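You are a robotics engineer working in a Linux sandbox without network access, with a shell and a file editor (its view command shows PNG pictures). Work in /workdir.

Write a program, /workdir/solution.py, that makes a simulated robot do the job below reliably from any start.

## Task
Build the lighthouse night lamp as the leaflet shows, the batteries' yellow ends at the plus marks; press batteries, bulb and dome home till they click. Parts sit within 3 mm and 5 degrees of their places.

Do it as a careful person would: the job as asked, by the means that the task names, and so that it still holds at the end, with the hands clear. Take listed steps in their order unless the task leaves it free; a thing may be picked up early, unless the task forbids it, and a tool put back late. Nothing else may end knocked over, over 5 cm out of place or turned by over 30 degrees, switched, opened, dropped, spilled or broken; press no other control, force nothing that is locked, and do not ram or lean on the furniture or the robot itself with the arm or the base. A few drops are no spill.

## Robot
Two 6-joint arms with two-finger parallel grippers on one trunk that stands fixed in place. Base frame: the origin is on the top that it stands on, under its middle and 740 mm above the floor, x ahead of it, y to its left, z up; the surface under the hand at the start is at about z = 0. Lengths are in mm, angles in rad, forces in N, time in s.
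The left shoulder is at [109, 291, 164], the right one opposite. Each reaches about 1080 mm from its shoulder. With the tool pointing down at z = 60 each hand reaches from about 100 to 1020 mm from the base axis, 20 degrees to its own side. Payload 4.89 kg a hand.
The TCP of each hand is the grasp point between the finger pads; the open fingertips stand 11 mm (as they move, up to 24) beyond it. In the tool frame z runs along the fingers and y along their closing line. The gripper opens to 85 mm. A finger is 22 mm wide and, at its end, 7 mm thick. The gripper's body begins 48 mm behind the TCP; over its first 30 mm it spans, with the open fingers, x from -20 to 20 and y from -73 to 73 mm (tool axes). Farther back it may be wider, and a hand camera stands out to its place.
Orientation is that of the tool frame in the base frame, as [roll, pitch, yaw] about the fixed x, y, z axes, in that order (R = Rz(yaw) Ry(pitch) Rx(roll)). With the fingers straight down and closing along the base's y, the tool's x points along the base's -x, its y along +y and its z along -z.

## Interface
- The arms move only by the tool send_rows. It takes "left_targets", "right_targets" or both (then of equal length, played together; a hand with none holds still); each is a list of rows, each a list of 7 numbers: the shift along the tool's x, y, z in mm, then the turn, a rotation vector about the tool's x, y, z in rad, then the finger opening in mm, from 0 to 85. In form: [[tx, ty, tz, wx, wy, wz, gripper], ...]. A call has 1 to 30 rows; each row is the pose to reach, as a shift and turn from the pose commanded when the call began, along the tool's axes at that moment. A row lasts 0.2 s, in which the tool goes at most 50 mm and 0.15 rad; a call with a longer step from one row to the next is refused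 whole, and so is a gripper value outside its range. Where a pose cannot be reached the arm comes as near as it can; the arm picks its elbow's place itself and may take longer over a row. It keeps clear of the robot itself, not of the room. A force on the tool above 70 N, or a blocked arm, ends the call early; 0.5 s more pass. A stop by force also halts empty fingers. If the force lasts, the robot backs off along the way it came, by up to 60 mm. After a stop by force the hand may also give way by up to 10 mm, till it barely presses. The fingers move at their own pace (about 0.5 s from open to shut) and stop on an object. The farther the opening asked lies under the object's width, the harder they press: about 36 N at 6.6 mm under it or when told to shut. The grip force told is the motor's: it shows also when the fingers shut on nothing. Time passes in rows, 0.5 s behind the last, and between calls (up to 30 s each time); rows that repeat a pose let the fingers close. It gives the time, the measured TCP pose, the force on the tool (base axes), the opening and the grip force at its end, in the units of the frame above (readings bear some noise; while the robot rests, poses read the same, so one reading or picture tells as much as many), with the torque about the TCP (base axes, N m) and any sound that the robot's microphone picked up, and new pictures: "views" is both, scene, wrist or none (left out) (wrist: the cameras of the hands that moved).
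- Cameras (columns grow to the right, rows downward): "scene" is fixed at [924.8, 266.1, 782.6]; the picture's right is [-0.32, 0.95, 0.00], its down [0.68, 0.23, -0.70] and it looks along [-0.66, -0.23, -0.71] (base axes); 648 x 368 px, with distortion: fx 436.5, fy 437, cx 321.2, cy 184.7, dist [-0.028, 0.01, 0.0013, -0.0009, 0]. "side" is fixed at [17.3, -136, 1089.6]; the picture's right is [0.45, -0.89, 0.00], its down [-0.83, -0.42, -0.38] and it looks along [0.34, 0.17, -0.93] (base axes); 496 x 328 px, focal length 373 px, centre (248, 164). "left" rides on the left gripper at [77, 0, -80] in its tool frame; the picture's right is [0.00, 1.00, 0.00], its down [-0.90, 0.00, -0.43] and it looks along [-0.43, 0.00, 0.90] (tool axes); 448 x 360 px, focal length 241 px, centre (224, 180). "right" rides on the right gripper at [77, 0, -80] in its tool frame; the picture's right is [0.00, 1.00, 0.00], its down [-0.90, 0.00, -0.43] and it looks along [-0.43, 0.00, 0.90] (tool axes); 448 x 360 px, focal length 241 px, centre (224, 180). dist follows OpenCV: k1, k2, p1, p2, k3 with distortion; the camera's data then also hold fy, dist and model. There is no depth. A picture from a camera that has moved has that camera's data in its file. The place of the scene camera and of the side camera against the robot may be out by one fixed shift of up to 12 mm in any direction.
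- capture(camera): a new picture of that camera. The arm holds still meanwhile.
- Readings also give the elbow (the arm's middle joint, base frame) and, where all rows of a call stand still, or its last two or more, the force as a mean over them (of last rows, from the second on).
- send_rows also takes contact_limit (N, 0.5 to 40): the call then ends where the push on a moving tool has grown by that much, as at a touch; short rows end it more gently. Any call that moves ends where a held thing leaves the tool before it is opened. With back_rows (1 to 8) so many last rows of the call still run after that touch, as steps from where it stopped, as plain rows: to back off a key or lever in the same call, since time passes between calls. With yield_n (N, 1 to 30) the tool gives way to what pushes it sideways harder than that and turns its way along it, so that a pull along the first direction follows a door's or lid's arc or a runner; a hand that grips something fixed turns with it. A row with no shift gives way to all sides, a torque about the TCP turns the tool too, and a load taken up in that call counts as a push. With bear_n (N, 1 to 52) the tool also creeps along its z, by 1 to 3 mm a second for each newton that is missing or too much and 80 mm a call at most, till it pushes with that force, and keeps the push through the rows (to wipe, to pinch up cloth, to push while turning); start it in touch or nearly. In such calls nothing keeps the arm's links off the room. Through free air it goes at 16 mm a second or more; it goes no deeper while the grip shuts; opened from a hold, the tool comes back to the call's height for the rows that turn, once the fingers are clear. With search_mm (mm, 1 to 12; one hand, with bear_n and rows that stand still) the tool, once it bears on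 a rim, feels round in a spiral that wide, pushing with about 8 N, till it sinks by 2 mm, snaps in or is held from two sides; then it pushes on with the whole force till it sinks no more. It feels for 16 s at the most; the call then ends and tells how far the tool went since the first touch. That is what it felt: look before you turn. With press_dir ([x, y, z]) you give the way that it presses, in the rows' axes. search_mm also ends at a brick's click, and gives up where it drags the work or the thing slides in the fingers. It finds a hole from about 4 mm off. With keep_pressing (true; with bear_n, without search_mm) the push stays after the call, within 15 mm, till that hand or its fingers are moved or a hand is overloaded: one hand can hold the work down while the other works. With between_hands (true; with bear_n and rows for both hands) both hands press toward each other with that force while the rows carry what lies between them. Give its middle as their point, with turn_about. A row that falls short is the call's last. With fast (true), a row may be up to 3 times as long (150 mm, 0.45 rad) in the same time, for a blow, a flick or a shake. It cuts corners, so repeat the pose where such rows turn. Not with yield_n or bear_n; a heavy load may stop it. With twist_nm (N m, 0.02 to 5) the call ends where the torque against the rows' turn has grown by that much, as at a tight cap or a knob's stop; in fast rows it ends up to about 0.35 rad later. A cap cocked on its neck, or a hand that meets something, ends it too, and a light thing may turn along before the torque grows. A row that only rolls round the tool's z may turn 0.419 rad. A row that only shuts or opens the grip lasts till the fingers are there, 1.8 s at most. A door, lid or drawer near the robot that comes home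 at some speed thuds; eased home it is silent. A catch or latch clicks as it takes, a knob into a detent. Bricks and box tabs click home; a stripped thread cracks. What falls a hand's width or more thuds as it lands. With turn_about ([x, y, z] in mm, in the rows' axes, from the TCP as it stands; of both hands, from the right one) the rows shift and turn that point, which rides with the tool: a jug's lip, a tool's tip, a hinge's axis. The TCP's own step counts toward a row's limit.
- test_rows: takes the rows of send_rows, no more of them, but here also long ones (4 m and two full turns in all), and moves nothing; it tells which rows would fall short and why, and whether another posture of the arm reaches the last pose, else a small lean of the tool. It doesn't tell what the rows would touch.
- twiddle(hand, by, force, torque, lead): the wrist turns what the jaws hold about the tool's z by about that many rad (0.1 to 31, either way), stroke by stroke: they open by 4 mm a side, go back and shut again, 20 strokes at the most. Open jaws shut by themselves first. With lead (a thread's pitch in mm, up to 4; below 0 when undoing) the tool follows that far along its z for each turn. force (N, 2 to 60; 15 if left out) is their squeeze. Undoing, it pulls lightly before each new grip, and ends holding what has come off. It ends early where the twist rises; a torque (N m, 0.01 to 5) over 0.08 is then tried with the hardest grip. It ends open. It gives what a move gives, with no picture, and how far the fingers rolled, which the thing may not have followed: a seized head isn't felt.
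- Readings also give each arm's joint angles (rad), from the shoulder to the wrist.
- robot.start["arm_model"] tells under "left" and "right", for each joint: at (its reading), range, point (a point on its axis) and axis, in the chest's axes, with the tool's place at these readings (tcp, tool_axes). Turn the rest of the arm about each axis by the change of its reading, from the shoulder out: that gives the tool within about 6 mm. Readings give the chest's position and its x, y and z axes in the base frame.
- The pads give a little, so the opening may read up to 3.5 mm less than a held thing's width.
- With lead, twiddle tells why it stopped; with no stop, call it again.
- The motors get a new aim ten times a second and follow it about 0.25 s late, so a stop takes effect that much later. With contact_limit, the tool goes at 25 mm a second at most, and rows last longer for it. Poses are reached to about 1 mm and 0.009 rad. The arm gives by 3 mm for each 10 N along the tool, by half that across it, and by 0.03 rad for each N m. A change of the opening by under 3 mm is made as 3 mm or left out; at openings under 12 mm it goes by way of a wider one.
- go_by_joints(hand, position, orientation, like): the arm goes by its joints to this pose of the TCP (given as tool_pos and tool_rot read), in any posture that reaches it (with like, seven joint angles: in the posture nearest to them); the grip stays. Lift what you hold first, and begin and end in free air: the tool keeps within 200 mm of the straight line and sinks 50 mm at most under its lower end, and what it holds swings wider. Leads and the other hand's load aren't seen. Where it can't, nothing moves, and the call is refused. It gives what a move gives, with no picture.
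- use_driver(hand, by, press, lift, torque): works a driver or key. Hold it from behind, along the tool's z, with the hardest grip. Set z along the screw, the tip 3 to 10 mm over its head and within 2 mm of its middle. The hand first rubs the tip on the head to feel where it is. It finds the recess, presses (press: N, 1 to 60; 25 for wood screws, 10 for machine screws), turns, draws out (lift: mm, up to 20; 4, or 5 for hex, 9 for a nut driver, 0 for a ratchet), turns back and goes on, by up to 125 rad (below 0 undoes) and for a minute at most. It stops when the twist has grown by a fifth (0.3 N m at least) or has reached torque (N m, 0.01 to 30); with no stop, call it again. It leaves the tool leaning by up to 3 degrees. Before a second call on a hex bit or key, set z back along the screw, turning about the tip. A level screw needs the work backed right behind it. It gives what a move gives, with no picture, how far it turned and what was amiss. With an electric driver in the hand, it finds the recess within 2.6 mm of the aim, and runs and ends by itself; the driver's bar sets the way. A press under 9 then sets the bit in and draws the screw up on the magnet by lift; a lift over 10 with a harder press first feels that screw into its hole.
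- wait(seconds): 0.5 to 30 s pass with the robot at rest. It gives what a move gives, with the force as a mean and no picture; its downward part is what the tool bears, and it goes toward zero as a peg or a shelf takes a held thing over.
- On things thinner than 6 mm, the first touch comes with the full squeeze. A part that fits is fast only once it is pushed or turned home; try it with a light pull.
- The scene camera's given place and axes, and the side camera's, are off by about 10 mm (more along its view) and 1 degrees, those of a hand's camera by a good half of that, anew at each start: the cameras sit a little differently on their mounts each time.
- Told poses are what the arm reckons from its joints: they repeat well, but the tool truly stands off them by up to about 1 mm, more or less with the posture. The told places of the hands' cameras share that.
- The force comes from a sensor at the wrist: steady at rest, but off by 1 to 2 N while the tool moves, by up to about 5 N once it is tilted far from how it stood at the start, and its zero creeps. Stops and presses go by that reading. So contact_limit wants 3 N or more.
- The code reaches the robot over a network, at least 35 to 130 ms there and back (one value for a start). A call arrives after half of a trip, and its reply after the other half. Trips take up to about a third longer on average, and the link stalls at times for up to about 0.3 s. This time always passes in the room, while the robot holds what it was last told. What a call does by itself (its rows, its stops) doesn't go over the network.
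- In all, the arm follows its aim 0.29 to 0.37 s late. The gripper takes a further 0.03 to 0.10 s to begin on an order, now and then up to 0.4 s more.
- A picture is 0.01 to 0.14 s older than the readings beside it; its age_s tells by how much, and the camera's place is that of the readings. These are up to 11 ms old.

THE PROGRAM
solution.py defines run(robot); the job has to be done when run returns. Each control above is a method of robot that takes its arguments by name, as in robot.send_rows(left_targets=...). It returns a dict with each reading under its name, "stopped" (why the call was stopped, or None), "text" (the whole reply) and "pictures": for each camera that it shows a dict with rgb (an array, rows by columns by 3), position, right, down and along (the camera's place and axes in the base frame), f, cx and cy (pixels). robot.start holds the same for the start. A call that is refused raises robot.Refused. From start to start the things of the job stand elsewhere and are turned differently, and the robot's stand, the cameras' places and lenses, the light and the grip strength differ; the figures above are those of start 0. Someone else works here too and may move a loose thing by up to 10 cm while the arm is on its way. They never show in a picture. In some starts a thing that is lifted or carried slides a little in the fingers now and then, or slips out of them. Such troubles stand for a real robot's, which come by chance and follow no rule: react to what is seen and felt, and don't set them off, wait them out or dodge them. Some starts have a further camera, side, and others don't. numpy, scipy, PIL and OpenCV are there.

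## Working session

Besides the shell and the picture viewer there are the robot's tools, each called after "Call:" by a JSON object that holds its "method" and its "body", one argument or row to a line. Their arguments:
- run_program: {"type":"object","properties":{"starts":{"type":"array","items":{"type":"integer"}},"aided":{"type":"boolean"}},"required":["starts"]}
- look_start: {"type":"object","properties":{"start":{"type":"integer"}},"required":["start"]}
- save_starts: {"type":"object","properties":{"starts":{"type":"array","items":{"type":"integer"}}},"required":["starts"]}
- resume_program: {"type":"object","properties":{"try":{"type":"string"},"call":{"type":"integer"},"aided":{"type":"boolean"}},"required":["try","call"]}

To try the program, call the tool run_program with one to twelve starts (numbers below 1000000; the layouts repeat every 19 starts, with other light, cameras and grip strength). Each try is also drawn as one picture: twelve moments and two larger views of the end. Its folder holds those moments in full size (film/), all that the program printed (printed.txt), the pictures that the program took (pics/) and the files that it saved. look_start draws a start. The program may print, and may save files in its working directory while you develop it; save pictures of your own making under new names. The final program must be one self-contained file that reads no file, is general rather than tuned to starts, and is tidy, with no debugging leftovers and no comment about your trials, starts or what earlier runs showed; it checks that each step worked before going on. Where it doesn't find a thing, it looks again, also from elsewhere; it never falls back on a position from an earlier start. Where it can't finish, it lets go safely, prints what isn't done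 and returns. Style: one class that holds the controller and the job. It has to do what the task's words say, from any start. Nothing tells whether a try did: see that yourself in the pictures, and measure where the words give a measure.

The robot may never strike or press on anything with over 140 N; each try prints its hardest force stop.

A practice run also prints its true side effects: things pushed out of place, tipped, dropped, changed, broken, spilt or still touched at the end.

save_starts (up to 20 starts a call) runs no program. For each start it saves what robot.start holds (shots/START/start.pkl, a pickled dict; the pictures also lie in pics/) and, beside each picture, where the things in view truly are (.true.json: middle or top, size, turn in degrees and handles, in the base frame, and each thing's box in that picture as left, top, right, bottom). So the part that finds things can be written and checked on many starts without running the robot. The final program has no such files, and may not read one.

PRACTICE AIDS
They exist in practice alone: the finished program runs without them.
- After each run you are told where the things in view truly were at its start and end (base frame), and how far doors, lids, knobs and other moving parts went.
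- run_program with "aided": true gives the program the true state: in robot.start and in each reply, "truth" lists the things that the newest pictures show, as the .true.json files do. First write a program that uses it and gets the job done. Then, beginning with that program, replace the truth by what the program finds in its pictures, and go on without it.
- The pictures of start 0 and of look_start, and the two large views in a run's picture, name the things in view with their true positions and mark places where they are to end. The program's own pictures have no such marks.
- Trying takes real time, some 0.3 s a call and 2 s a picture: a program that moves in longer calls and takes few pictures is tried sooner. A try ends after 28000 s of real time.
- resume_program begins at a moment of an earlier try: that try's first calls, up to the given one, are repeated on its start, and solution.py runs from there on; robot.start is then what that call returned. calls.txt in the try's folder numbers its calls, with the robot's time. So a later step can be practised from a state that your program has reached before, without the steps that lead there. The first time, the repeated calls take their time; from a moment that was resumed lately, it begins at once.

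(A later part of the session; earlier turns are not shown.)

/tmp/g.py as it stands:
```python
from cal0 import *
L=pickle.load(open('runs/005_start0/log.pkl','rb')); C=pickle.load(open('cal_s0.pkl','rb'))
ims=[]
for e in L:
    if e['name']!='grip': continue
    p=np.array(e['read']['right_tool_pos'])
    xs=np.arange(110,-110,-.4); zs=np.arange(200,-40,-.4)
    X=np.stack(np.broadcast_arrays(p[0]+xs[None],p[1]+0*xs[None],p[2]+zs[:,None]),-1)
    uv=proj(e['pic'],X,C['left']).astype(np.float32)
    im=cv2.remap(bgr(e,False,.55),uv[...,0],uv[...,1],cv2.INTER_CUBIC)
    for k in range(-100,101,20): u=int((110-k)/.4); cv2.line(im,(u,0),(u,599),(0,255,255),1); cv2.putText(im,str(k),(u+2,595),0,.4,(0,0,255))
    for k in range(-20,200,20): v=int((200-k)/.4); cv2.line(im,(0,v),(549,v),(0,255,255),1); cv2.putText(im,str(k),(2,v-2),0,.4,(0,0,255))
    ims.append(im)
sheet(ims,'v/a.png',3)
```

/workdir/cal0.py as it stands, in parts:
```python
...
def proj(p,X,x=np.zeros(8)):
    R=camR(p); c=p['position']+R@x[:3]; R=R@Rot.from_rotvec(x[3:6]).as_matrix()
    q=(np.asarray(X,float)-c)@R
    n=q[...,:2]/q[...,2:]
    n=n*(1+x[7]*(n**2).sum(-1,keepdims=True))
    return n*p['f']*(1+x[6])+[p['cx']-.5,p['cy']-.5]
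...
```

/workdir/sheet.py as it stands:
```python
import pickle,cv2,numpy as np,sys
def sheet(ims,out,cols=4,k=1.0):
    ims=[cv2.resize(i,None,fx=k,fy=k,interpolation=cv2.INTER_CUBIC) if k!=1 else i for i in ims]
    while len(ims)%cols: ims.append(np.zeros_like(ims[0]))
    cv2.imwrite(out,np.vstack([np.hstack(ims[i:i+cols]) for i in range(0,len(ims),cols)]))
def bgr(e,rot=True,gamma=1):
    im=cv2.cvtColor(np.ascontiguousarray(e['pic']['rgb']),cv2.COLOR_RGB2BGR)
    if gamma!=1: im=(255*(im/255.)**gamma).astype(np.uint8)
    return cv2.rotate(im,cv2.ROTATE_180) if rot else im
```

View /workdir/v/a.png

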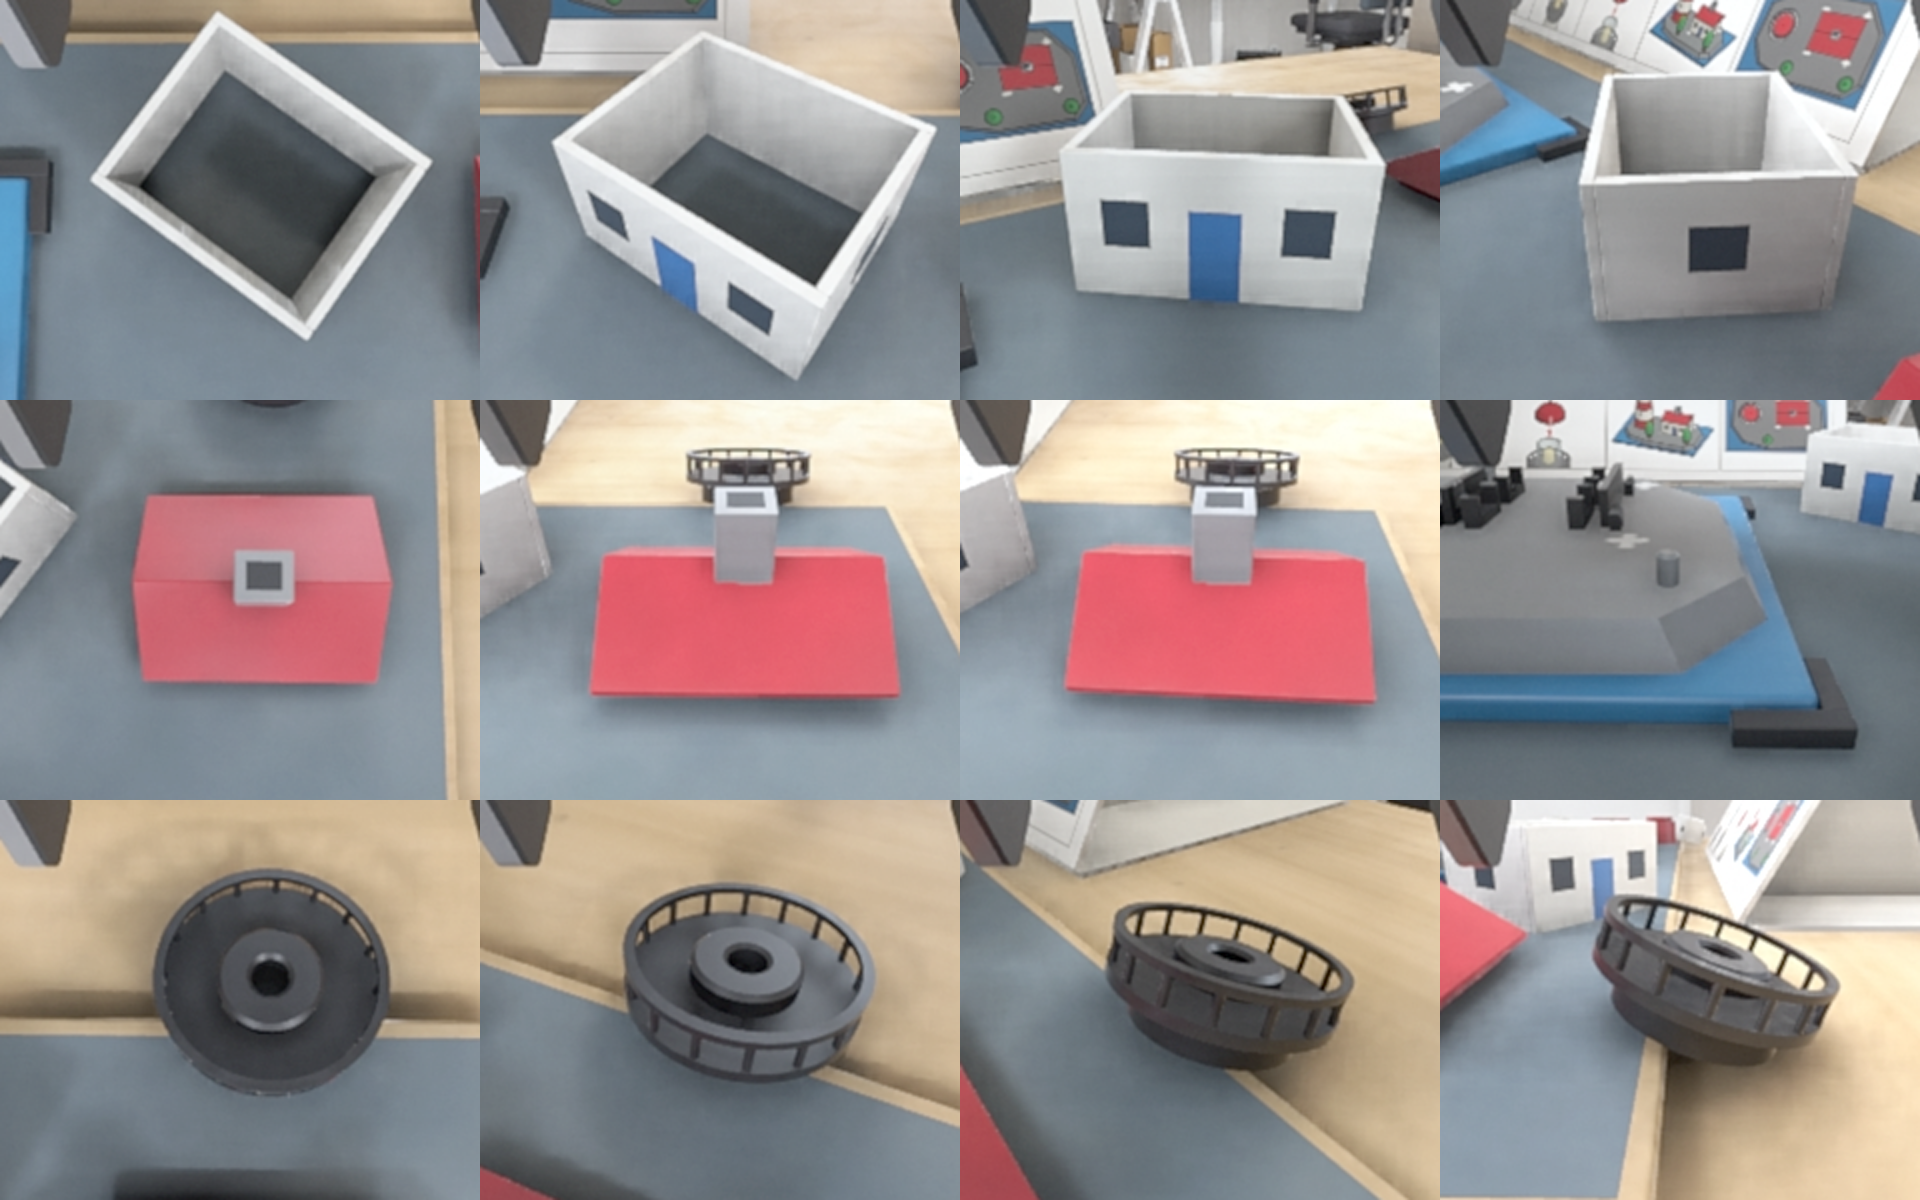

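```bash
cd /workdir; mkdir -p t; cp /tmp/g.py g_.py; python3 g_.py; rm g_.py
```

```text
(no output)
```

View /workdir/v/a.png

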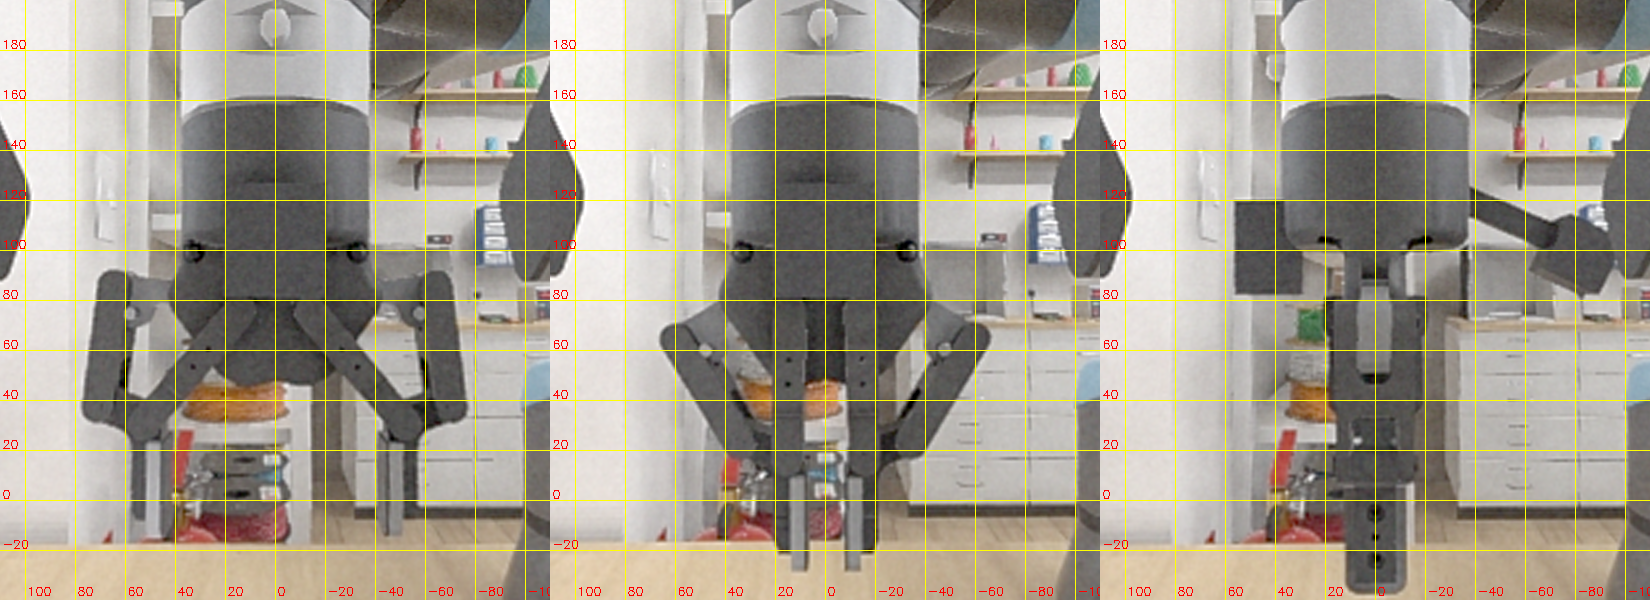

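```bash
cd /workdir; cat > tmp.py <<'E'
from cal0 import *
def P(s,c): return pickle.load(open(f'shots/{s}/start.pkl','rb'))['pictures'][c]
def tri(O):
    r=least_squares(lambda X:np.concatenate([proj(P(s,c),X)-uv for s,c,uv in O]),[0,0,100.]); return np.round(r.x),np.round(r.fun)
print('tip',tri([(0,'scene',(333,123)),(0,'side',(209,265)),(5,'scene',(346,256)),(8,'scene',(439,143))]))
print('pole foot',tri([(0,'scene',(341,108)),(0,'side',(196,292)),(5,'scene',(342,288)),(8,'scene',(478,146))]))
print('back',tri([(0,'scene',(353,88)),(8,'scene',(528,138))]))
for s,c,uv in [(8,'scene',(530,39)),(2,'scene',(494,15)),(12,'scene',(0,0))][:2]:
    r=least_squares(lambda X:proj(P(s,c),[X[0],0,X[1]])-uv,[0,400.]); print(r.x)
ims=[cv2.imread(f'shots/{s}/pics/000_scene.png') for s in (12,14,15,17)]
sheet(ims,'v/a.png',2,1.3)
E
python3 tmp.py
```

```text
tip (array([ 72.,  -5., 101.]), array([ -5.,  -3.,   2.,   5., -10.,  -0.,  -3.,   0.]))
pole foot (array([-2., -4., 92.]), array([ -4.,  -1.,   1.,   5., -10.,   1.,  -5.,  -2.]))
back (array([-100.,    9.,  103.]), array([-1., -3., -1.,  2.]))
[-44.36200212 307.9525686 ]
[-162.86372217  743.95934635]
```

View /workdir/v/a.png

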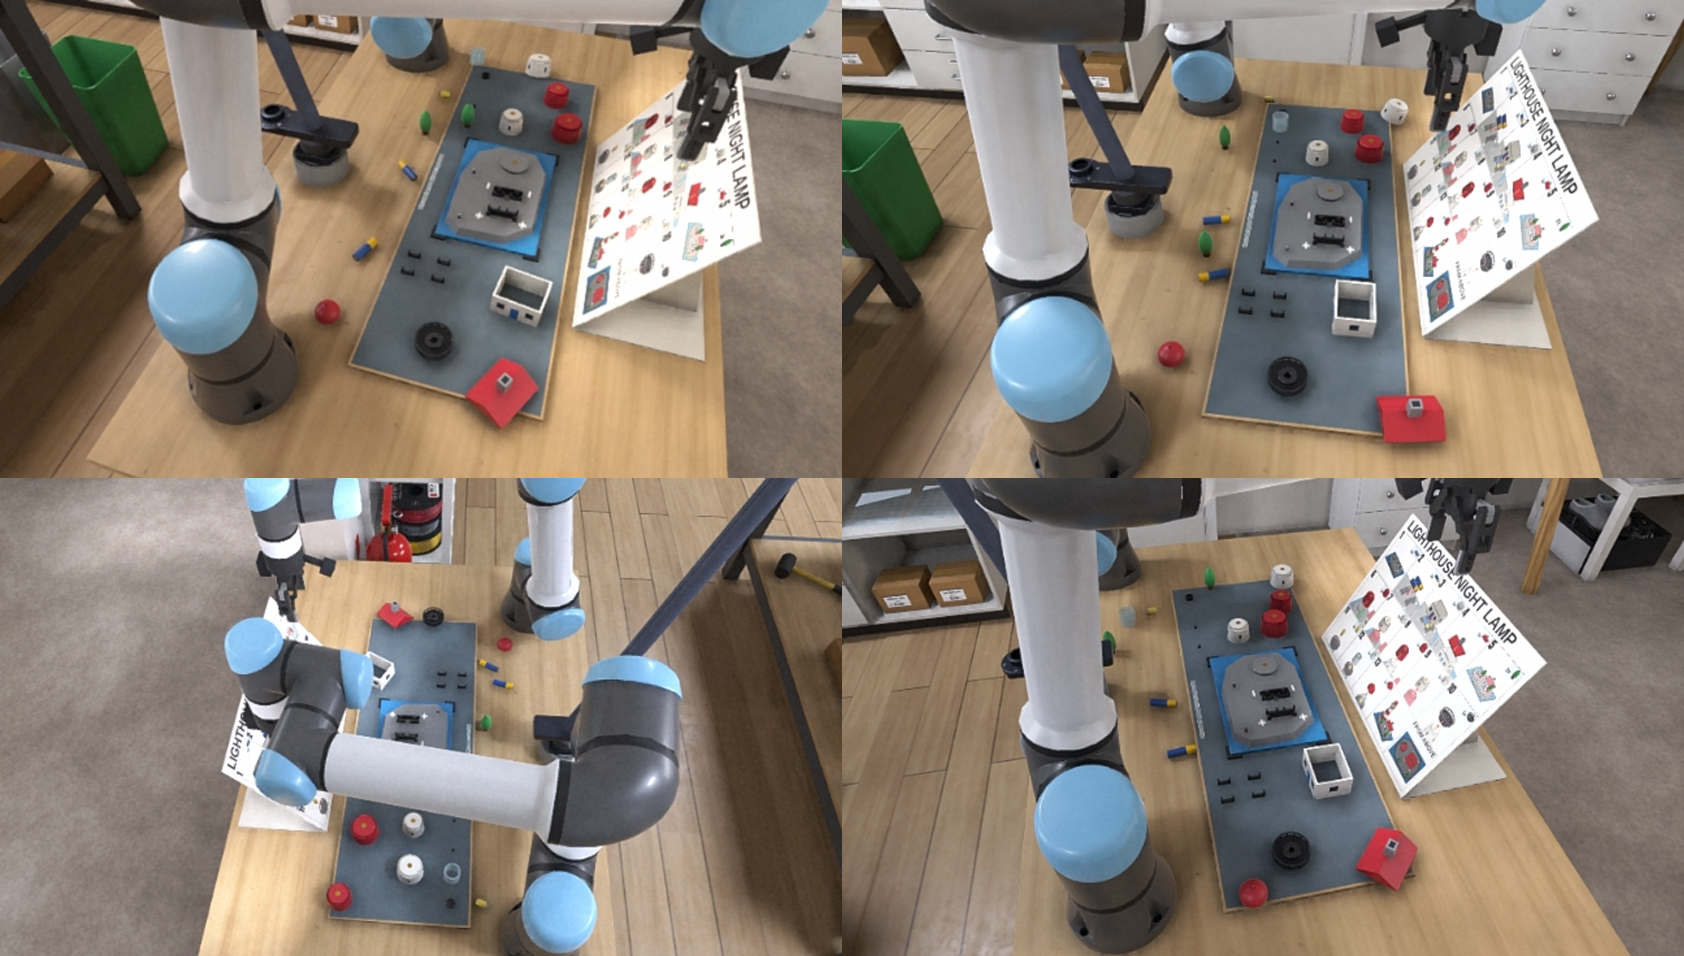

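```bash
mkdir -p /workdir/src; cd /workdir; cat > src/10_geometry.py <<'E'
"""Builds the lighthouse night lamp with two arms and their hand cameras.

Lengths are in mm, angles in rad and forces in N. A pose is a 4 x 4 matrix.
"""
import itertools
from types import SimpleNamespace as Record

import cv2
import numpy as np
from scipy.optimize import least_squares
from scipy.spatial.distance import cdist
from scipy.spatial.transform import Rotation

# ---------------------------------------------------------------------------- poses

X, Y, Z = np.eye(3)
DEG = np.pi / 180


def pose(rotation=np.eye(3), place=(0, 0, 0)):
    result = np.eye(4)
    result[:3, :3], result[:3, 3] = rotation, place
    return result


def shift(x, y, z):
    return pose(place=(x, y, z))


def turn(vector):
    return pose(Rotation.from_rotvec(vector).as_matrix())


def inverse(frame):
    return pose(frame[:3, :3].T, -frame[:3, :3].T @ frame[:3, 3])


def carry(frame, points):
    return np.asarray(points, float) @ frame[:3, :3].T + frame[:3, 3]


def unit(vector):
    return vector / (np.linalg.norm(vector, axis=-1, keepdims=True) + 1e-12)


def angle_between(a, b):
    return float(np.arccos(np.clip(unit(a) @ unit(b), -1, 1)))


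def turn_between(a, b):
    """The rotation vector that leads from pose a to pose b, in a's axes."""
    return Rotation.from_matrix(a[:3, :3].T @ b[:3, :3]).as_rotvec()


def swing(a, b):
    """The least turn that brings direction a onto direction b."""
    axis = np.cross(a, b)
    if np.linalg.norm(axis) < 1e-9:
        axis = np.cross(a, X if abs(a[0]) < 0.9 else Y)
    return turn(unit(axis) * angle_between(a, b))


def heading(angle):
    return np.array([np.cos(angle), np.sin(angle), 0.0])


def yaw_of(frame):
    return float(np.arctan2(frame[1, 0] - frame[0, 1], frame[0, 0] + frame[1, 1]))


def wrap(angle, period=2 * np.pi):
    return (angle + period / 2) % period - period / 2


def glide(a, b, step=4.0):
    """Poses along the straight way from a to b, both included."""
    spin, way = turn_between(a, b), b[:3, 3] - a[:3, 3]
    count = int(max(np.linalg.norm(way) / step, np.linalg.norm(spin) * 330 / step)) + 2
    return [pose((a @ turn(spin * s))[:3, :3], a[:3, 3] + way * s) for s in np.linspace(0, 1, count)]


# ---------------------------------------------------------------------------- solids


def block(low, high):
    low, high = np.array(low, float), np.array(high, float)
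    return Record(frame=pose(place=(low + high) / 2), half=(high - low) / 2, round=False)


def drum(radius, low, high, x=0.0, y=0.0):
    return Record(frame=shift(x, y, (low + high) / 2), half=np.array([radius, radius, (high - low) / 2]), round=True)


def placed(frame, solids):
    return [Record(frame=frame @ s.frame, half=s.half, round=s.round) for s in solids]


def distance_to(solid, points):
    local = np.abs((points - solid.frame[:3, 3]) @ solid.frame[:3, :3])
    if solid.round:
        over = np.stack([np.hypot(local[..., 0], local[..., 1]), local[..., 2]], -1) - solid.half[1:]
    else:
        over = local - solid.half
    return np.sqrt((np.maximum(over, 0) ** 2).sum(-1)) + np.minimum(over.max(-1), 0)


def beads(a, b, count, radius):
    """A string of balls (x, y, z, radius) from a to b."""
    return np.column_stack([np.linspace(a, b, count), np.full(count, float(radius))])


def skin(solids, spacing=7.0):
    """Points spread over the solids' surfaces, as balls without a radius."""
    found = []
    for solid in solids:
        axes = [np.linspace(-h, h, int(2 * h / spacing) + 2) for h in solid.half]
        if solid.round:
            around = np.linspace(0, 2 * np.pi, int(7 * solid.half[0] / spacing) + 6, endpoint=False)
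            local = np.array([solid.half[0] * heading(a) + z * Z for a in around for z in axes[2]])
        else:
            local = np.array(list(itertools.product(*axes)))
            local = local[np.isclose(np.abs(local), solid.half).sum(1) >= 2]
        found.append(carry(solid.frame, local))
    points = np.vstack(found)
    return np.column_stack([points, np.zeros(len(points))])

E
cat > src/20_robot.py <<'E'

# ---------------------------------------------------------------------------- the robot

SIDES = ("left", "right")
OTHER = {"left": "right", "right": "left"}
MIRROR = {"left": np.array([1.0, -1.0, 1.0]), "right": np.ones(3)}
SHOULDER = np.array([60.0, -420.0, 164.0])
UPPER_ARM, FOREARM, WRIST, OFFSET, TOOL = 425.0, 392.0, 100.0, 134.0, 242.0
JOINT_LOW = np.array([-2.8, -1.55, 0.22, -1.05, 0.4, -2.92])
JOINT_HIGH = np.array([2.8, 1.85, 2.75, 4.65, 2.74, 2.92])
PARKED = np.array([1.35, -0.3, 1.1, 0.8, np.pi / 2, 0.8])
OPEN = 85.0
PAD_LENGTH, PAD_HALF_WIDTH = 37.5, 11.0
LENS = pose(np.array([[0, -0.9034, -0.4289], [1, 0, 0], [0, -0.4289, 0.9034]]), (77, 0, -80))

# Each link is a string of balls between two stations of the arm: (from, to, count, radius).
LINKS = ((0, 1, 5, 61), (2, 3, 12, 52), (4, 5, 5, 60), (5, 6, 13, 44), (7, 8, 6, 43), (9, 10, 5, 43), (11, 12, 5, 42))
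LINK_OF = np.repeat(np.arange(len(LINKS)), [link[2] for link in LINKS])
ARM_RADII = np.array([float(LINKS[k][3]) for k in LINK_OF])
MAST = np.vstack([beads((0, 0, 10), (0, 0, 50), 3, 54), beads((-95, 0, 95), (62, 0, 95), 9, 30),
                  beads((0, 0, 100), (-175, 0, 790), 30, 27), beads((-170, 0, 830), (-90, 0, 830), 3, 80)])
COLUMN = {side: placed(pose(place=SHOULDER * MIRROR[side] * [1, 1, 0]), [drum(76, 0, 35), drum(66, 35, 75), drum(61, 75, 235)])
          for side in SIDES}


def arm_at(side, joints):
    """The tool's poses and the centres of the arm's balls, for rows of six joint angles."""
    pan, lift, elbow, wrist, lean, roll = np.atleast_2d(joints).T[..., None]
    ahead, aside = np.cos(pan) * X + np.sin(pan) * Y, np.cos(pan) * Y - np.sin(pan) * X

    def tipped(angle):
        return ahead * np.sin(angle) + Z * np.cos(angle)

    pitch = lift + elbow - wrist
    forward = tipped(pitch + np.pi / 2)
    knee = SHOULDER + UPPER_ARM * tipped(lift)
    end = knee + FOREARM * tipped(lift + elbow)
    centre = end + OFFSET * aside + WRIST * forward
    along = aside * np.cos(lean) - tipped(pitch) * np.sin(lean)
    across = -forward * np.cos(roll) - np.cross(along, forward) * np.sin(roll)
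    stations = [SHOULDER + 30 * aside, SHOULDER + 150 * aside, SHOULDER + 138 * aside, knee + 138 * aside,
                knee + 150 * aside, knee + 7 * aside, end + 7 * aside, end - 10 * aside, end + OFFSET * aside,
                end + OFFSET * aside - 20 * forward, centre, centre - 20 * along, centre + 105 * along]
    balls = np.concatenate([np.linspace(stations[a], stations[b], n, axis=1) for a, b, n, _ in LINKS], 1)
    flip = MIRROR[side]
    tools = np.tile(np.eye(4), (len(pan), 1, 1))
    tools[:, :3] = np.stack([across * flip, np.cross(along * flip, across * flip), along * flip,
                             (centre + TOOL * along) * flip], -1)
    return tools, balls * flip


def joints_for(side, tool):
    """The joint angles that reach a pose with the elbow up, or None."""
    across, _, along, place = tool[:3].T * MIRROR[side]
    centre = place - TOOL * along - SHOULDER
    spread = np.hypot(centre[0], centre[1])
    if spread < OFFSET + 35:
        return None
    pan = np.arctan2(centre[1], centre[0]) - np.arcsin(OFFSET / spread)
    ahead, aside = heading(pan), heading(pan + np.pi / 2)
    pitch = np.arctan2(-along @ ahead, -along[2])
    forward = ahead * np.cos(pitch) - Z * np.sin(pitch)
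    end = centre - WRIST * forward
    bend = ((end @ ahead) ** 2 + end[2] ** 2 - UPPER_ARM ** 2 - FOREARM ** 2) / (2 * UPPER_ARM * FOREARM)
    if abs(bend) >= 1:
        return None
    elbow = np.arccos(bend)
    lift = np.arctan2(end @ ahead, end[2]) - np.arctan2(FOREARM * np.sin(elbow), UPPER_ARM + FOREARM * bend)
    roll = np.arctan2(across @ np.cross(forward, along), -across @ forward)
    joints = np.array([pan, lift, elbow, lift + elbow - pitch, np.arccos(np.clip(along @ aside, -1, 1)), roll])
    return joints if np.all(joints >= JOINT_LOW) and np.all(joints <= JOINT_HIGH) else None


def fingertip(opening):
    """How far the fingertips stand beyond the TCP; they advance as they shut."""
    return 11 + 0.925 * (np.sqrt(57.15 ** 2 - (opening / 2 - 4.9) ** 2) - 43.04)


def hand_balls(opening):
    """The gripper with its camera as balls in the tool frame."""
    tip, y = fingertip(opening), opening / 2
    joint = (0, 56 + opening / 9, -59 - 0.31 * opening)
    finger = [beads((-9, y + d, tip - 2), (9, y + d, tip - 2), 4, 2) for d in (2, 5)]
    finger += [beads((x, y + 6, tip - 11), (x, y + 6, tip - 35), 4, 6) for x in (-6, 0, 6)]
    finger += [beads((x, y + 9, tip - 45), (x, 13, -75), 5, 8) for x in (-11, 11)]
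    finger += [beads((x, y + 17, tip - 46), (x, y + 25, tip - 49), 2, 9) for x in (-5, 5)]
    finger = np.vstack(finger + [beads((0, y + 25, tip - 58), joint, 4, 11)])
    body = [beads((0, -20, -68), (0, 20, -68), 3, 20), beads((0, -26, -90), (0, 26, -90), 2, 22),
            beads((0, 0, -122), (0, 0, -140), 2, 42), beads((-45, -12, -96), (-45, 12, -96), 2, 21),
            beads((79, -8, -97), (79, 8, -97), 2, 21), beads((45, 0, -115), (60, 0, -108), 2, 12)]
    return np.vstack([finger, finger * [1, -1, 1, 1]] + body)


def clearance(side, joints, balls, scene):
    """For each row of joint angles, the least gap between arm or hand and anything else."""
    tools, arm = arm_at(side, joints)
    hand = np.einsum("nij,kj->nki", tools[:, :3, :3], balls[:, :3]) + tools[:, None, :3, 3]
    points, radii = np.concatenate([arm, hand], 1), np.concatenate([ARM_RADII, balls[:, 3]])
    link = np.concatenate([LINK_OF, np.full(len(balls), len(LINKS))])
    gap = (points[..., 2] - radii).min(1)
    free = link >= 3
    for solid in COLUMN[side]:
        gap = np.minimum(gap, (distance_to(solid, points[:, free]) - radii[free]).min(1))
    for inner, outer in ((link <= 1, link >= 5), (link == 3, link == len(LINKS))):
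        apart = np.linalg.norm(points[:, inner, None] - points[:, None, outer], axis=-1)
        gap = np.minimum(gap, (apart - radii[inner, None] - radii[outer]).min((1, 2)))
    flat = points.reshape(-1, 3)
    apart = (cdist(flat, scene.balls[:, :3]) - scene.balls[:, 3]).min(1).reshape(points.shape[:2])
    gap = np.minimum(gap, (apart - radii).min(1))
    reach = cdist(flat, [s.frame[:3, 3] for s in scene.solids]) - np.tile(radii, len(points))[:, None]
    for solid, nearest in zip(scene.solids, reach.min(0)):
        if nearest - np.linalg.norm(solid.half) < 40:
            gap = np.minimum(gap, (distance_to(solid, points) - radii).min(1))
    return gap


def between(a, b, step=0.02):
    """Joint angles along the straight way from a to b, both included."""
    weight = np.array([1, 1, 1, 0.5, 0.5, 0.25])
    return np.linspace(a, b, int(np.abs((b - a) * weight).max() / step) + 2)


def grow_path(start, goal, passable):
    """A way between two postures by random trees from both ends, or None."""
    rng = np.random.default_rng(len(start))
    low = np.maximum(np.minimum(start, goal) - 0.7, JOINT_LOW)
    high = np.minimum(np.maximum(start, goal) + 0.7, JOINT_HIGH)
    trees = [[[start]], [[goal]]]
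    for count in range(400):
        aim = rng.uniform(low, high)
        growing, waiting = trees[count % 2], trees[1 - count % 2]
        branch = min(growing, key=lambda b: np.linalg.norm(b[-1] - aim))
        node = branch[-1] + unit(aim - branch[-1]) * rng.uniform(0.1, 0.6)
        if not passable(branch[-1], node):
            continue
        growing.append(branch + [node])
        facing = min(waiting, key=lambda b: np.linalg.norm(b[-1] - node))
        if passable(node, facing[-1]):
            path = growing[-1] + facing[::-1]
            path = path[::-1] if count % 2 else path
            short = [0]
            while short[-1] < len(path) - 1:
                k = short[-1]
                short.append(next(j for j in range(len(path) - 1, k, -1) if j == k + 1 or passable(path[k], path[j])))
            return [path[k] for k in short]
    return None

E
cat > src/60_motion.py <<'E'
    # ------------------------------------------------------------------------ moving

    def tool(self, side):
        angles = Rotation.from_euler("xyz", self.reading[side + "_tool_rot"])
        return pose(angles.as_matrix(), self.reading[side + "_tool_pos"])

    def joints(self, side):
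        return np.delete(self.reading[side + "_joint angles"], 2)

    def width(self, side):
        return self.reading[side + "_gripper_width"]

    def send(self, side, poses, opening=None, **options):
        """Plays poses of the base frame as the rows of one call."""
        if opening is not None:
            self.opening[side] = float(np.clip(opening, 0, OPEN))
        now = self.tool(side)
        rows = [[*carry(inverse(now), p[:3, 3]).tolist(), *turn_between(now, p).tolist(), self.opening[side]]
                for p in poses]
        self.reading = self.robot.send_rows(**{side + "_targets": rows}, **options)
        return self.reading["stopped"]

    def play(self, side, poses, stride=42.0, **options):
        """Follows a fine string of poses in rows as long as allowed; gives the reason if it was stopped."""
        rows, last = [], self.tool(side)
        for here, then in zip(poses, list(poses[1:]) + [None]):
            if then is None or np.linalg.norm(then[:3, 3] - last[:3, 3]) > stride \
                    or np.linalg.norm(turn_between(last, then)) > 0.13:
                rows.append(here)
                last = here
        for first in range(0, len(rows), 22):
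            stopped = self.send(side, rows[first:first + 22], **options)
            if stopped:
                return stopped
        return None

    def line(self, side, goal, stride=25.0, **options):
        return self.play(side, glide(self.tool(side), goal, min(stride / 3, 4.0))[1:], stride, **options)

    def trim(self, side, goal):
        """Takes out what a move has left of its error."""
        for _ in range(3):
            now = self.tool(side)
            if np.linalg.norm(now[:3, 3] - goal[:3, 3]) < 0.45:
                break
            self.send(side, [pose(now[:3, :3], goal[:3, 3])])

    def set_fingers(self, side, opening):
        self.send(side, [self.tool(side)] * 2, opening)

    def body_balls(self, side):
        """The whole of one arm as balls in the base frame."""
        tools, arm = arm_at(side, self.joints(side))
        hand = self.hand(side)
        return np.vstack([np.column_stack([arm[0], ARM_RADII]), np.column_stack([carry(tools[0], hand[:, :3]), hand[:, 3]])])

    def scene(self, side, without=(), parked=True):
        """What one arm must keep clear of, with the other arm where it parks or where it is."""
        other = OTHER[side]
        if parked:
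            tools, arm = arm_at(other, PARKED)
            hand = beads(carry(tools[0], (0, 0, -120)), tools[0][:3, 3], 3, 100)
            balls = np.vstack([np.column_stack([arm[0], ARM_RADII]), hand])
        else:
            balls = self.body_balls(other)
        return Record(solids=COLUMN[other] + self.obstacles(without), balls=np.vstack([MAST, balls]))

    def route(self, side, goal, scene):
        """Postures that lead to the goal posture with room to spare, or None."""
        start, balls = self.joints(side), self.hand(side)
        room = min(14.0, clearance(side, [start, goal], balls, scene).min() - 1.5)

        def passable(a, b):
            way = between(a, b)
            return all(clearance(side, way[k::4], balls, scene).min() >= room for k in (2, 0, 1, 3) if len(way) > k)

        if passable(start, goal):
            return [start, goal]
        ends = arm_at(side, [start, goal])[0]
        for height in (130, 190, 260, 340, 430):
            for back in (0, 70):
                vias = []
                for end in ends:
                    place = (end @ shift(0, 0, -back))[:3, 3]
                    vias.append(joints_for(side, pose(end[:3, :3], (place[0], place[1], max(place[2], height)))))
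                for chosen in (vias[:1], vias[1:], vias):
                    path = [start, *chosen, goal]
                    if all(q is not None for q in chosen) and all(passable(a, b) for a, b in zip(path, path[1:])):
                        return path
        return grow_path(start, goal, passable)

    def travel(self, side, goal):
        """Takes an arm to a posture through free air; tells whether it got there."""
        if goal is not PARKED:
            self.park(OTHER[side])
        path = self.route(side, goal, self.scene(side, parked=False))
        if path is None:
            return False
        for a, b in zip(path, path[1:]):
            if np.abs(a - b).max() > 0.004 and self.play(side, arm_at(side, between(a, b, 0.005))[0][1:]):
                return False
        return np.abs(self.joints(side) - goal).max() < 0.04

    def park(self, side):
        if np.abs(self.joints(side) - PARKED).max() > 0.04 and not any(self.travel(side, PARKED) for _ in range(3)):
            raise RuntimeError(f"the {side} arm cannot get out of the way")

E
cat > explore.py <<'E'
import pickle
class Ex:
    def __init__(self, robot):
        self.robot=robot; self.reading=robot.start; self.opening={s:OPEN for s in SIDES}; self.log=[]; self.things={}
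    def hand(self,side): return hand_balls(self.width(side))
    def obstacles(self,without=()):
        y=self.y0
        out=[block((195,y-390,0),(475,y+390,9)),block((250,y-125,0),(420,y+125,45))]
        out+=placed(shift(500,y,0)@turn(Y*27*DEG),[block((0,-230,0),(150,230,300))])
        for k,(c,r,h) in self.things.items():
            if k not in without: out.append(drum(r,0,h,c[0],c[1]))
        return out
    def cap(self,side,name):
        self.send(side,[self.tool(side)],views='wrist')
        self.log.append(dict(name=name,cam=side,pic=self.reading['pictures'][side],read={k:v for k,v in self.reading.items() if k!='pictures'}))
    def view(self,side,name,t,d,az,el):
        a=-(np.cos(el*DEG)*heading(az*DEG)+np.sin(el*DEG)*Z); r=heading((az-90)*DEG)
        T=pose(np.column_stack([r,np.cross(a,r),a]),np.array(t)-d*a)@inverse(LENS)
        q=joints_for(side,T)
        if q is None or clearance(side,q,self.hand(side),self.scene(side))[0]<8: return False
        ok=self.travel(side,q); print(name,side,az,el,ok,self.reading['stopped'],np.round(self.joints(side)-q,2) if not ok else '')
        self.cap(side,name); return True
#MOTION
E
cat > mk0.py <<'E'
import sys
s=open('src/10_geometry.py').read()+open('src/20_robot.py').read()+open('explore.py').read().replace('#MOTION',open('src/60_motion.py').read())+open(sys.argv[1]).read()
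open('solution.py','w').write(s)
E
cat > t/e1.py <<'E'
DOWN=np.diag([-1.,1,-1])
def run(robot):
    e=Ex(robot); e.y0=20
    T={'roof':((400,-364),52,55),'house':((431,-190),48,49),'b1':((151,-157),26,14),'b2':((156,-103),26,14),'bulb':((230,405),14,25),'dome':((181,-358),24,40),'gal':((295,-365),28,30),'tube':((235,310),17,41),'r4':((320,210),23,45),'t1':((138,131),12,56),'t2':((167,247),30,24),'r3':((487,294),30,48),'r2':((422,393),27,45),'r1':((415,215),29,45)}
    e.things=T
    e.park('right'); print(e.reading['clock'],e.joints('right'))
    for h in ('left','right'):
        for az,el,d in ((180,65,180),(270,62,180),(225,40,200),(135,40,200),(90,62,180),(180,88,160),(270,85,260)):
            e.view(h,'cal',[350,15,30],d,az,el)
        if h=='left':
            L=[('tube',(235,310,25)),('bulb',(230,405,16)),('tree',(138,131,28)),('tree2',(167,247,12)),('dome',(181,-358,20))]
        else: L=[('batt',(156,-103,7)),('gal',(295,-365,20)),('roof',(400,-364,32))]
        for n,t in L:
            for el in (70,45,22):
                for az in (90,45,0,315,270,135,225,180):
                    if e.view(h,n,t,150 if n=='roof' else 125,az,el): break
    h='right'
    for g in (85,70,55,40,20):
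        e.travel(h,joints_for(h,pose(DOWN,(300,-260,45)))); e.set_fingers(h,g)
        e.line(h,pose(DOWN,(300,-260,10)),contact_limit=4); print(g,e.width(h),e.tool(h)[2,3]-9,fingertip(e.width(h)))
        e.line(h,pose(DOWN,(300,-260,45)))
    pickle.dump(e.log,open('log.pkl','wb'))
E
python3 mk0.py t/e1.py
```

```text
(no output)
```

Call:
{"method": "run_program", "body": {
  "starts": [1]
}}

```text
start 1: the program crashed; ended at 46 s after 24 calls; force stops 0; side effects: none; picture: runs/006_start1/film.png
truly, at the start (base frame, mm): keeper house middle [431.0, -190.0, 29.0], turned 44.0 degrees; house roof middle [400.0, -364.0, 32.0], turned -95.0 degrees; widest tower ring middle [415.0, 215.0, 27.0], turned -90.0 degrees; second widest tower ring middle [422.0, 393.0, 27.0], turned -160.0 degrees; second narrowest tower ring middle [487.0, 294.0, 24.0], turned -77.0 degrees; narrowest tower ring middle [320.0, 210.0, 27.0], turned -90.0 degrees; lantern gallery middle [295.0, -365.0, 20.0], turned 93.0 degrees; lantern tube middle [235.0, 310.0, 25.0], turned -90.0 degrees; poplar tree middle [167.0, 247.0, 12.0], turned -91.0 degrees; poplar tree middle [138.0, 131.0, 28.0], turned -165.0 degrees; lamp battery middle [156.0, -103.0, 7.0], turned -43.0 degrees; lamp battery middle [151.0, -157.0, 7.0], turned -21.0 degrees; lantern bulb middle [230.0, 405.0, 16.0], turned 68.0 degrees; lantern dome middle [181.0, -358.0, 20.0], turned -52.0 degrees; lighthouse leaflet middle [597.0, 33.0, 133.0], turned -91.0 degrees; lighthouse island base middle [335.0, 20.0, 26.0], turned -90.0 degrees
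truly, at the end (base frame, mm): keeper house middle [431.0, -190.0, 29.0], turned 44.0 degrees; house roof middle [400.0, -364.0, 32.0], turned -95.0 degrees; widest tower ring middle [415.0, 215.0, 27.0], turned -90.0 degrees; second widest tower ring middle [422.0, 393.0, 27.0], turned -160.0 degrees; second narrowest tower ring middle [487.0, 294.0, 24.0], turned -77.0 degrees; narrowest tower ring middle [320.0, 210.0, 27.0], turned -90.0 degrees; lantern gallery middle [295.0, -365.0, 20.0], turned 93.0 degrees; lantern tube middle [235.0, 310.0, 25.0], turned -90.0 degrees; poplar tree middle [167.0, 247.0, 12.0], turned -91.0 degrees; poplar tree middle [138.0, 131.0, 28.0], turned -165.0 degrees; lamp battery middle [156.0, -103.0, 7.0], turned -43.0 degrees; lamp battery middle [151.0, -157.0, 7.0], turned -21.0 degrees; lantern bulb middle [230.0, 405.0, 16.0], turned 68.0 degrees; lantern dome middle [181.0, -358.0, 20.0], turned -52.0 degrees; lighthouse island base middle [335.0, 20.0, 26.0], turned -90.0 degrees; lighthouse kit board middle [335.0, 20.0, 10.0], turned -90.0 degrees
4.3 [ 1.351 -0.302  1.101  0.803  1.571  0.799]
cal left 180 65 True None 
cal left 270 62 True None 
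cal left 225 40 True None 
cal left 135 40 True None 
cal left 90 62 True None 
cal left 180 88 True None 
cal left 270 85 True None 
tube left 90 70 True None 
tube left 45 45 True None 
Traceback (most recent call last):
  File "solution.py", line 419, in run
    if e.view(h,n,t,150 if n=='roof' else 125,az,el): break
       ~~~~~~^^^^^^^^^^^^^^^^^^^^^^^^^^^^^^^^^^^^^^^
  File "solution.py", line 294, in view
    ok=self.travel(side,q); print(name,side,az,el,ok,self.reading['stopped'],np.round(self.joints(side)-q,2) if not ok else '')
  File "solution.py", line 395, in travel
    if np.abs(a - b).max() > 0.004 and self.play(side, arm_at(side, between(a, b, 0.005))[0][1:]):
                                       ~~~~~~~~~^^^^^^^^^^^^^^^^^^^^^^^^^^^^^^^^^^^^^^^^^^^^^^^^^
  File "solution.py", line 327, in play
    stopped = self.send(side, rows[first:first + 22], **options)
  File "solution.py", line 315, in send
    self.reading = self.robot.send_rows(**{side + "_targets": rows}, **options)
                   ~~~~~~~~~~~~~~~~~~~~^^^^^^^^^^^^^^^^^^^^^^^^^^^^^^^^^^^^^^^^
Refused: row 1 steps farther than a row can; nothing moved
```

```bash
cd /workdir; python3 - <<'E'
s=open('src/60_motion.py').read()
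s=s.replace("""            stopped = self.send(side, rows[first:first + 22], **options)
            if stopped:
                return stopped
        return None
""","""            batch = rows[first:first + 22]
            stopped = self.send(side, batch, **options)
            if stopped:
                return stopped
            miss = inverse(self.tool(side)) @ batch[-1]
            if np.linalg.norm(miss[:3, 3]) > 7 or np.trace(miss[:3, :3]) < 1 + 2 * np.cos(0.02):
                return "fell short"
        return None
""")
open('src/60_motion.py','w').write(s)
s=open('explore.py').read()
s=s.replace("np.round(self.joints(side)-q,2) if not ok else '')","(np.round(self.joints(side),2),np.round(q,2),self.reading['text'].split('chest axes')[1][50:]) if not ok else '')")
open('explore.py','w').write(s)
E
python3 mk0.py t/e1.py
```

```text
(no output)
```

Call:
{"method": "run_program", "body": {
  "starts": [1]
}}

```text
start 1: the program ran to its end; ended at 196 s after 115 calls; force stops 0; side effects: none; picture: runs/007_start1/film.png
truly, at the start (base frame, mm): keeper house middle [431.0, -190.0, 29.0], turned 44.0 degrees; house roof middle [400.0, -364.0, 32.0], turned -95.0 degrees; widest tower ring middle [415.0, 215.0, 27.0], turned -90.0 degrees; second widest tower ring middle [422.0, 393.0, 27.0], turned -160.0 degrees; second narrowest tower ring middle [487.0, 294.0, 24.0], turned -77.0 degrees; narrowest tower ring middle [320.0, 210.0, 27.0], turned -90.0 degrees; lantern gallery middle [295.0, -365.0, 20.0], turned 93.0 degrees; lantern tube middle [235.0, 310.0, 25.0], turned -90.0 degrees; poplar tree middle [167.0, 247.0, 12.0], turned -91.0 degrees; poplar tree middle [138.0, 131.0, 28.0], turned -165.0 degrees;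 lamp battery middle [156.0, -103.0, 7.0], turned -43.0 degrees; lamp battery middle [151.0, -157.0, 7.0], turned -21.0 degrees; lantern bulb middle [230.0, 405.0, 16.0], turned 68.0 degrees; lantern dome middle [181.0, -358.0, 20.0], turned -52.0 degrees; lighthouse leaflet middle [597.0, 33.0, 133.0], turned -91.0 degrees; lighthouse island base middle [335.0, 20.0, 26.0], turned -90.0 degrees
truly, at the end (base frame, mm): keeper house middle [431.0, -190.0, 29.0], turned 44.0 degrees; house roof middle [400.0, -364.0, 32.0], turned -95.0 degrees; widest tower ring middle [415.0, 215.0, 27.0], turned -90.0 degrees; second widest tower ring middle [422.0, 393.0, 27.0], turned -160.0 degrees; second narrowest tower ring middle [487.0, 294.0, 24.0], turned -77.0 degrees; narrowest tower ring middle [320.0, 210.0, 27.0], turned -90.0 degrees; lantern gallery middle [295.0, -365.0, 20.0], turned 93.0 degrees; lantern tube middle [235.0, 310.0, 25.0], turned -90.0 degrees; poplar tree middle [167.0, 247.0, 12.0], turned -91.0 degrees; poplar tree middle [138.0, 131.0, 28.0], turned -165.0 degrees; lamp battery middle [156.0, -103.0, 7.0], turned -43.0 degrees; lamp battery middle [151.0, -157.0, 7.0], turned -21.0 degrees; lantern bulb middle [230.0, 405.0, 16.0], turned 68.0 degrees; lantern dome middle [181.0, -358.0, 20.0], turned -52.0 degrees; lighthouse island base middle [335.0, 20.0, 26.0], turned -90.0 degrees; lighthouse kit board middle [335.0, 20.0, 10.0], turned -90.0 degrees
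4.3 [ 1.353 -0.298  1.1    0.799  1.573  0.803]
cal left 180 65 True None 
cal left 270 62 True None 
cal left 225 40 True None 
cal left 135 40 True None 
cal left 90 62 True None 
cal left 180 88 True None 
cal left 270 85 True None 
tube left 90 70 True None 
tube left 45 45 True None 
tube left 315 22 False None (array([-0.3 , -0.59,  2.66,  1.73,  1.46, -2.37]), array([ 0.29, -0.  ,  2.38,  1.7 ,  1.9 ,  2.77]), '0]]')
bulb left 0 45 False None (array([-0.3 , -0.59,  2.66,  1.73,  1.46, -2.37]), array([-0.53, -0.56,  2.7 ,  1.84,  1.74,  2.64]), '0]]')
bulb left 0 22 False None (array([-0.3 , -0.59,  2.66,  1.73,  1.46, -2.37]), array([-0.36, -0.07,  2.47,  1.69,  1.81,  2.87]), '0]]')
tree left 90 70 True None 
tree left 45 45 True None 
tree left 45 22 True None 
tree2 left 90 70 True None 
tree2 left 315 45 True None 
tree2 left 225 22 True None 
dome left 270 70 True None 
dome left 90 45 False None (array([ 1.2 ,  0.63,  1.42,  2.38,  1.45, -0.35]), array([ 1.21,  0.74,  1.43,  2.49,  1.45, -0.34]), '0]]')
dome left 90 22 False None (array([ 1.2 ,  0.64,  1.41,  2.38,  1.45, -0.35]), array([ 1.16,  0.73,  1.73,  3.17,  1.3 , -0.31]), '0]]')
cal right 180 65 True None 
cal right 270 62 True None 
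cal right 225 40 True None 
cal right 135 40 True None 
cal right 90 62 True None 
cal right 180 88 True None 
cal right 270 85 True None 
batt right 90 70 True None 
batt right 90 45 True None 
batt right 90 22 True None 
gal right 180 70 True None 
gal right 45 45 True None 
gal right 45 22 True None 
roof right 90 70 True None 
roof right 90 45 True None 
roof right 90 22 True None 
85 85.2 10.7 10.918149858923256
70 69.9 16.2 16.154037739609656
55 55.2 19.6 19.70275093012949
40 39.9 22.4 22.185792721842386
20 20.1 24.0 23.83667282277873
```

```bash
cd /workdir; d=$(ls -d runs/*start1 | tail -1); echo $d; grep -A2 False $d/printed.txt | cut -c1-500
```

```text
runs/007_start1
tube left 315 22 False None (array([-0.3 , -0.59,  2.66,  1.73,  1.46, -2.37]), array([ 0.29, -0.  ,  2.38,  1.7 ,  1.9 ,  2.77]), '0]]')
bulb left 0 45 False None (array([-0.3 , -0.59,  2.66,  1.73,  1.46, -2.37]), array([-0.53, -0.56,  2.7 ,  1.84,  1.74,  2.64]), '0]]')
bulb left 0 22 False None (array([-0.3 , -0.59,  2.66,  1.73,  1.46, -2.37]), array([-0.36, -0.07,  2.47,  1.69,  1.81,  2.87]), '0]]')
tree left 90 70 True None 
tree left 45 45 True None 
--
dome left 90 45 False None (array([ 1.2 ,  0.63,  1.42,  2.38,  1.45, -0.35]), array([ 1.21,  0.74,  1.43,  2.49,  1.45, -0.34]), '0]]')
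dome left 90 22 False None (array([ 1.2 ,  0.64,  1.41,  2.38,  1.45, -0.35]), array([ 1.16,  0.73,  1.73,  3.17,  1.3 , -0.31]), '0]]')
cal right 180 65 True None 
cal right 270 62 True None 
```

```bash
cd /workdir; cat > t/e2.py <<'E'
DOWN=np.diag([-1.,1,-1])
def run(robot):
    e=Ex(robot); e.y0=20
    rng=np.random.default_rng(0); out=[]
    e.park('right')
    h='left'
    for home in ((330,300,250),(260,-150,300)):
        e.travel(h,joints_for(h,pose(DOWN,home)))
        q0=e.joints(h); T0=e.tool(h); n=0
        while n<260:
            if home[1]>0: p=[rng.uniform(-20,300),rng.uniform(60,600),rng.uniform(15,250)]
            else: p=[rng.uniform(20,260),rng.uniform(-560,200),rng.uniform(15,200)]
            az=rng.uniform(0,6.3); T=pose((turn(heading(az)*rng.uniform(0,1.0))@turn(Z*rng.uniform(-3.14,3.14)))[:3,:3]@DOWN,p)
            q=joints_for(h,T)
            if q is None: continue
            sc=Record(solids=COLUMN['right'],balls=e.scene(h).balls)
            c=clearance(h,q,e.hand(h),sc)[0]
            if c>45: continue
            n+=1
            Q=q0+(q-q0)*(1-np.linspace(1,0,31)[1:,None]**1.6)
            rows=[[*carry(inverse(T0),P[:3,3]).tolist(),*turn_between(T0,P).tolist(),85.] for P in arm_at(h,Q)[0]]
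            try: r=robot.test_rows(left_targets=rows)['text']
            except robot.Refused as x: r='refused '+str(x)
            out.append((Q,r))
    pickle.dump(out,open('log.pkl','wb'))
E
python3 mk0.py t/e2.py; python3 -c "
from sheet import *
L=pickle.load(open('runs/007_start1/log.pkl','rb'))
print([(i,e['name']) for i,e in enumerate(L) if e['name']!='cal'])
sheet([bgr(L[i],gamma=.8)[110:250,144:304] for i in (7,8,12,13,14,15,16,17,18,19,28,29,30,32,33)],'v/a.png',5,2.4)
"
```

```text
[(7, 'tube'), (8, 'tube'), (9, 'tube'), (10, 'bulb'), (11, 'bulb'), (12, 'tree'), (13, 'tree'), (14, 'tree'), (15, 'tree2'), (16, 'tree2'), (17, 'tree2'), (18, 'dome'), (19, 'dome'), (20, 'dome'), (28, 'batt'), (29, 'batt'), (30, 'batt'), (31, 'gal'), (32, 'gal'), (33, 'gal'), (34, 'roof'), (35, 'roof'), (36, 'roof')]
```

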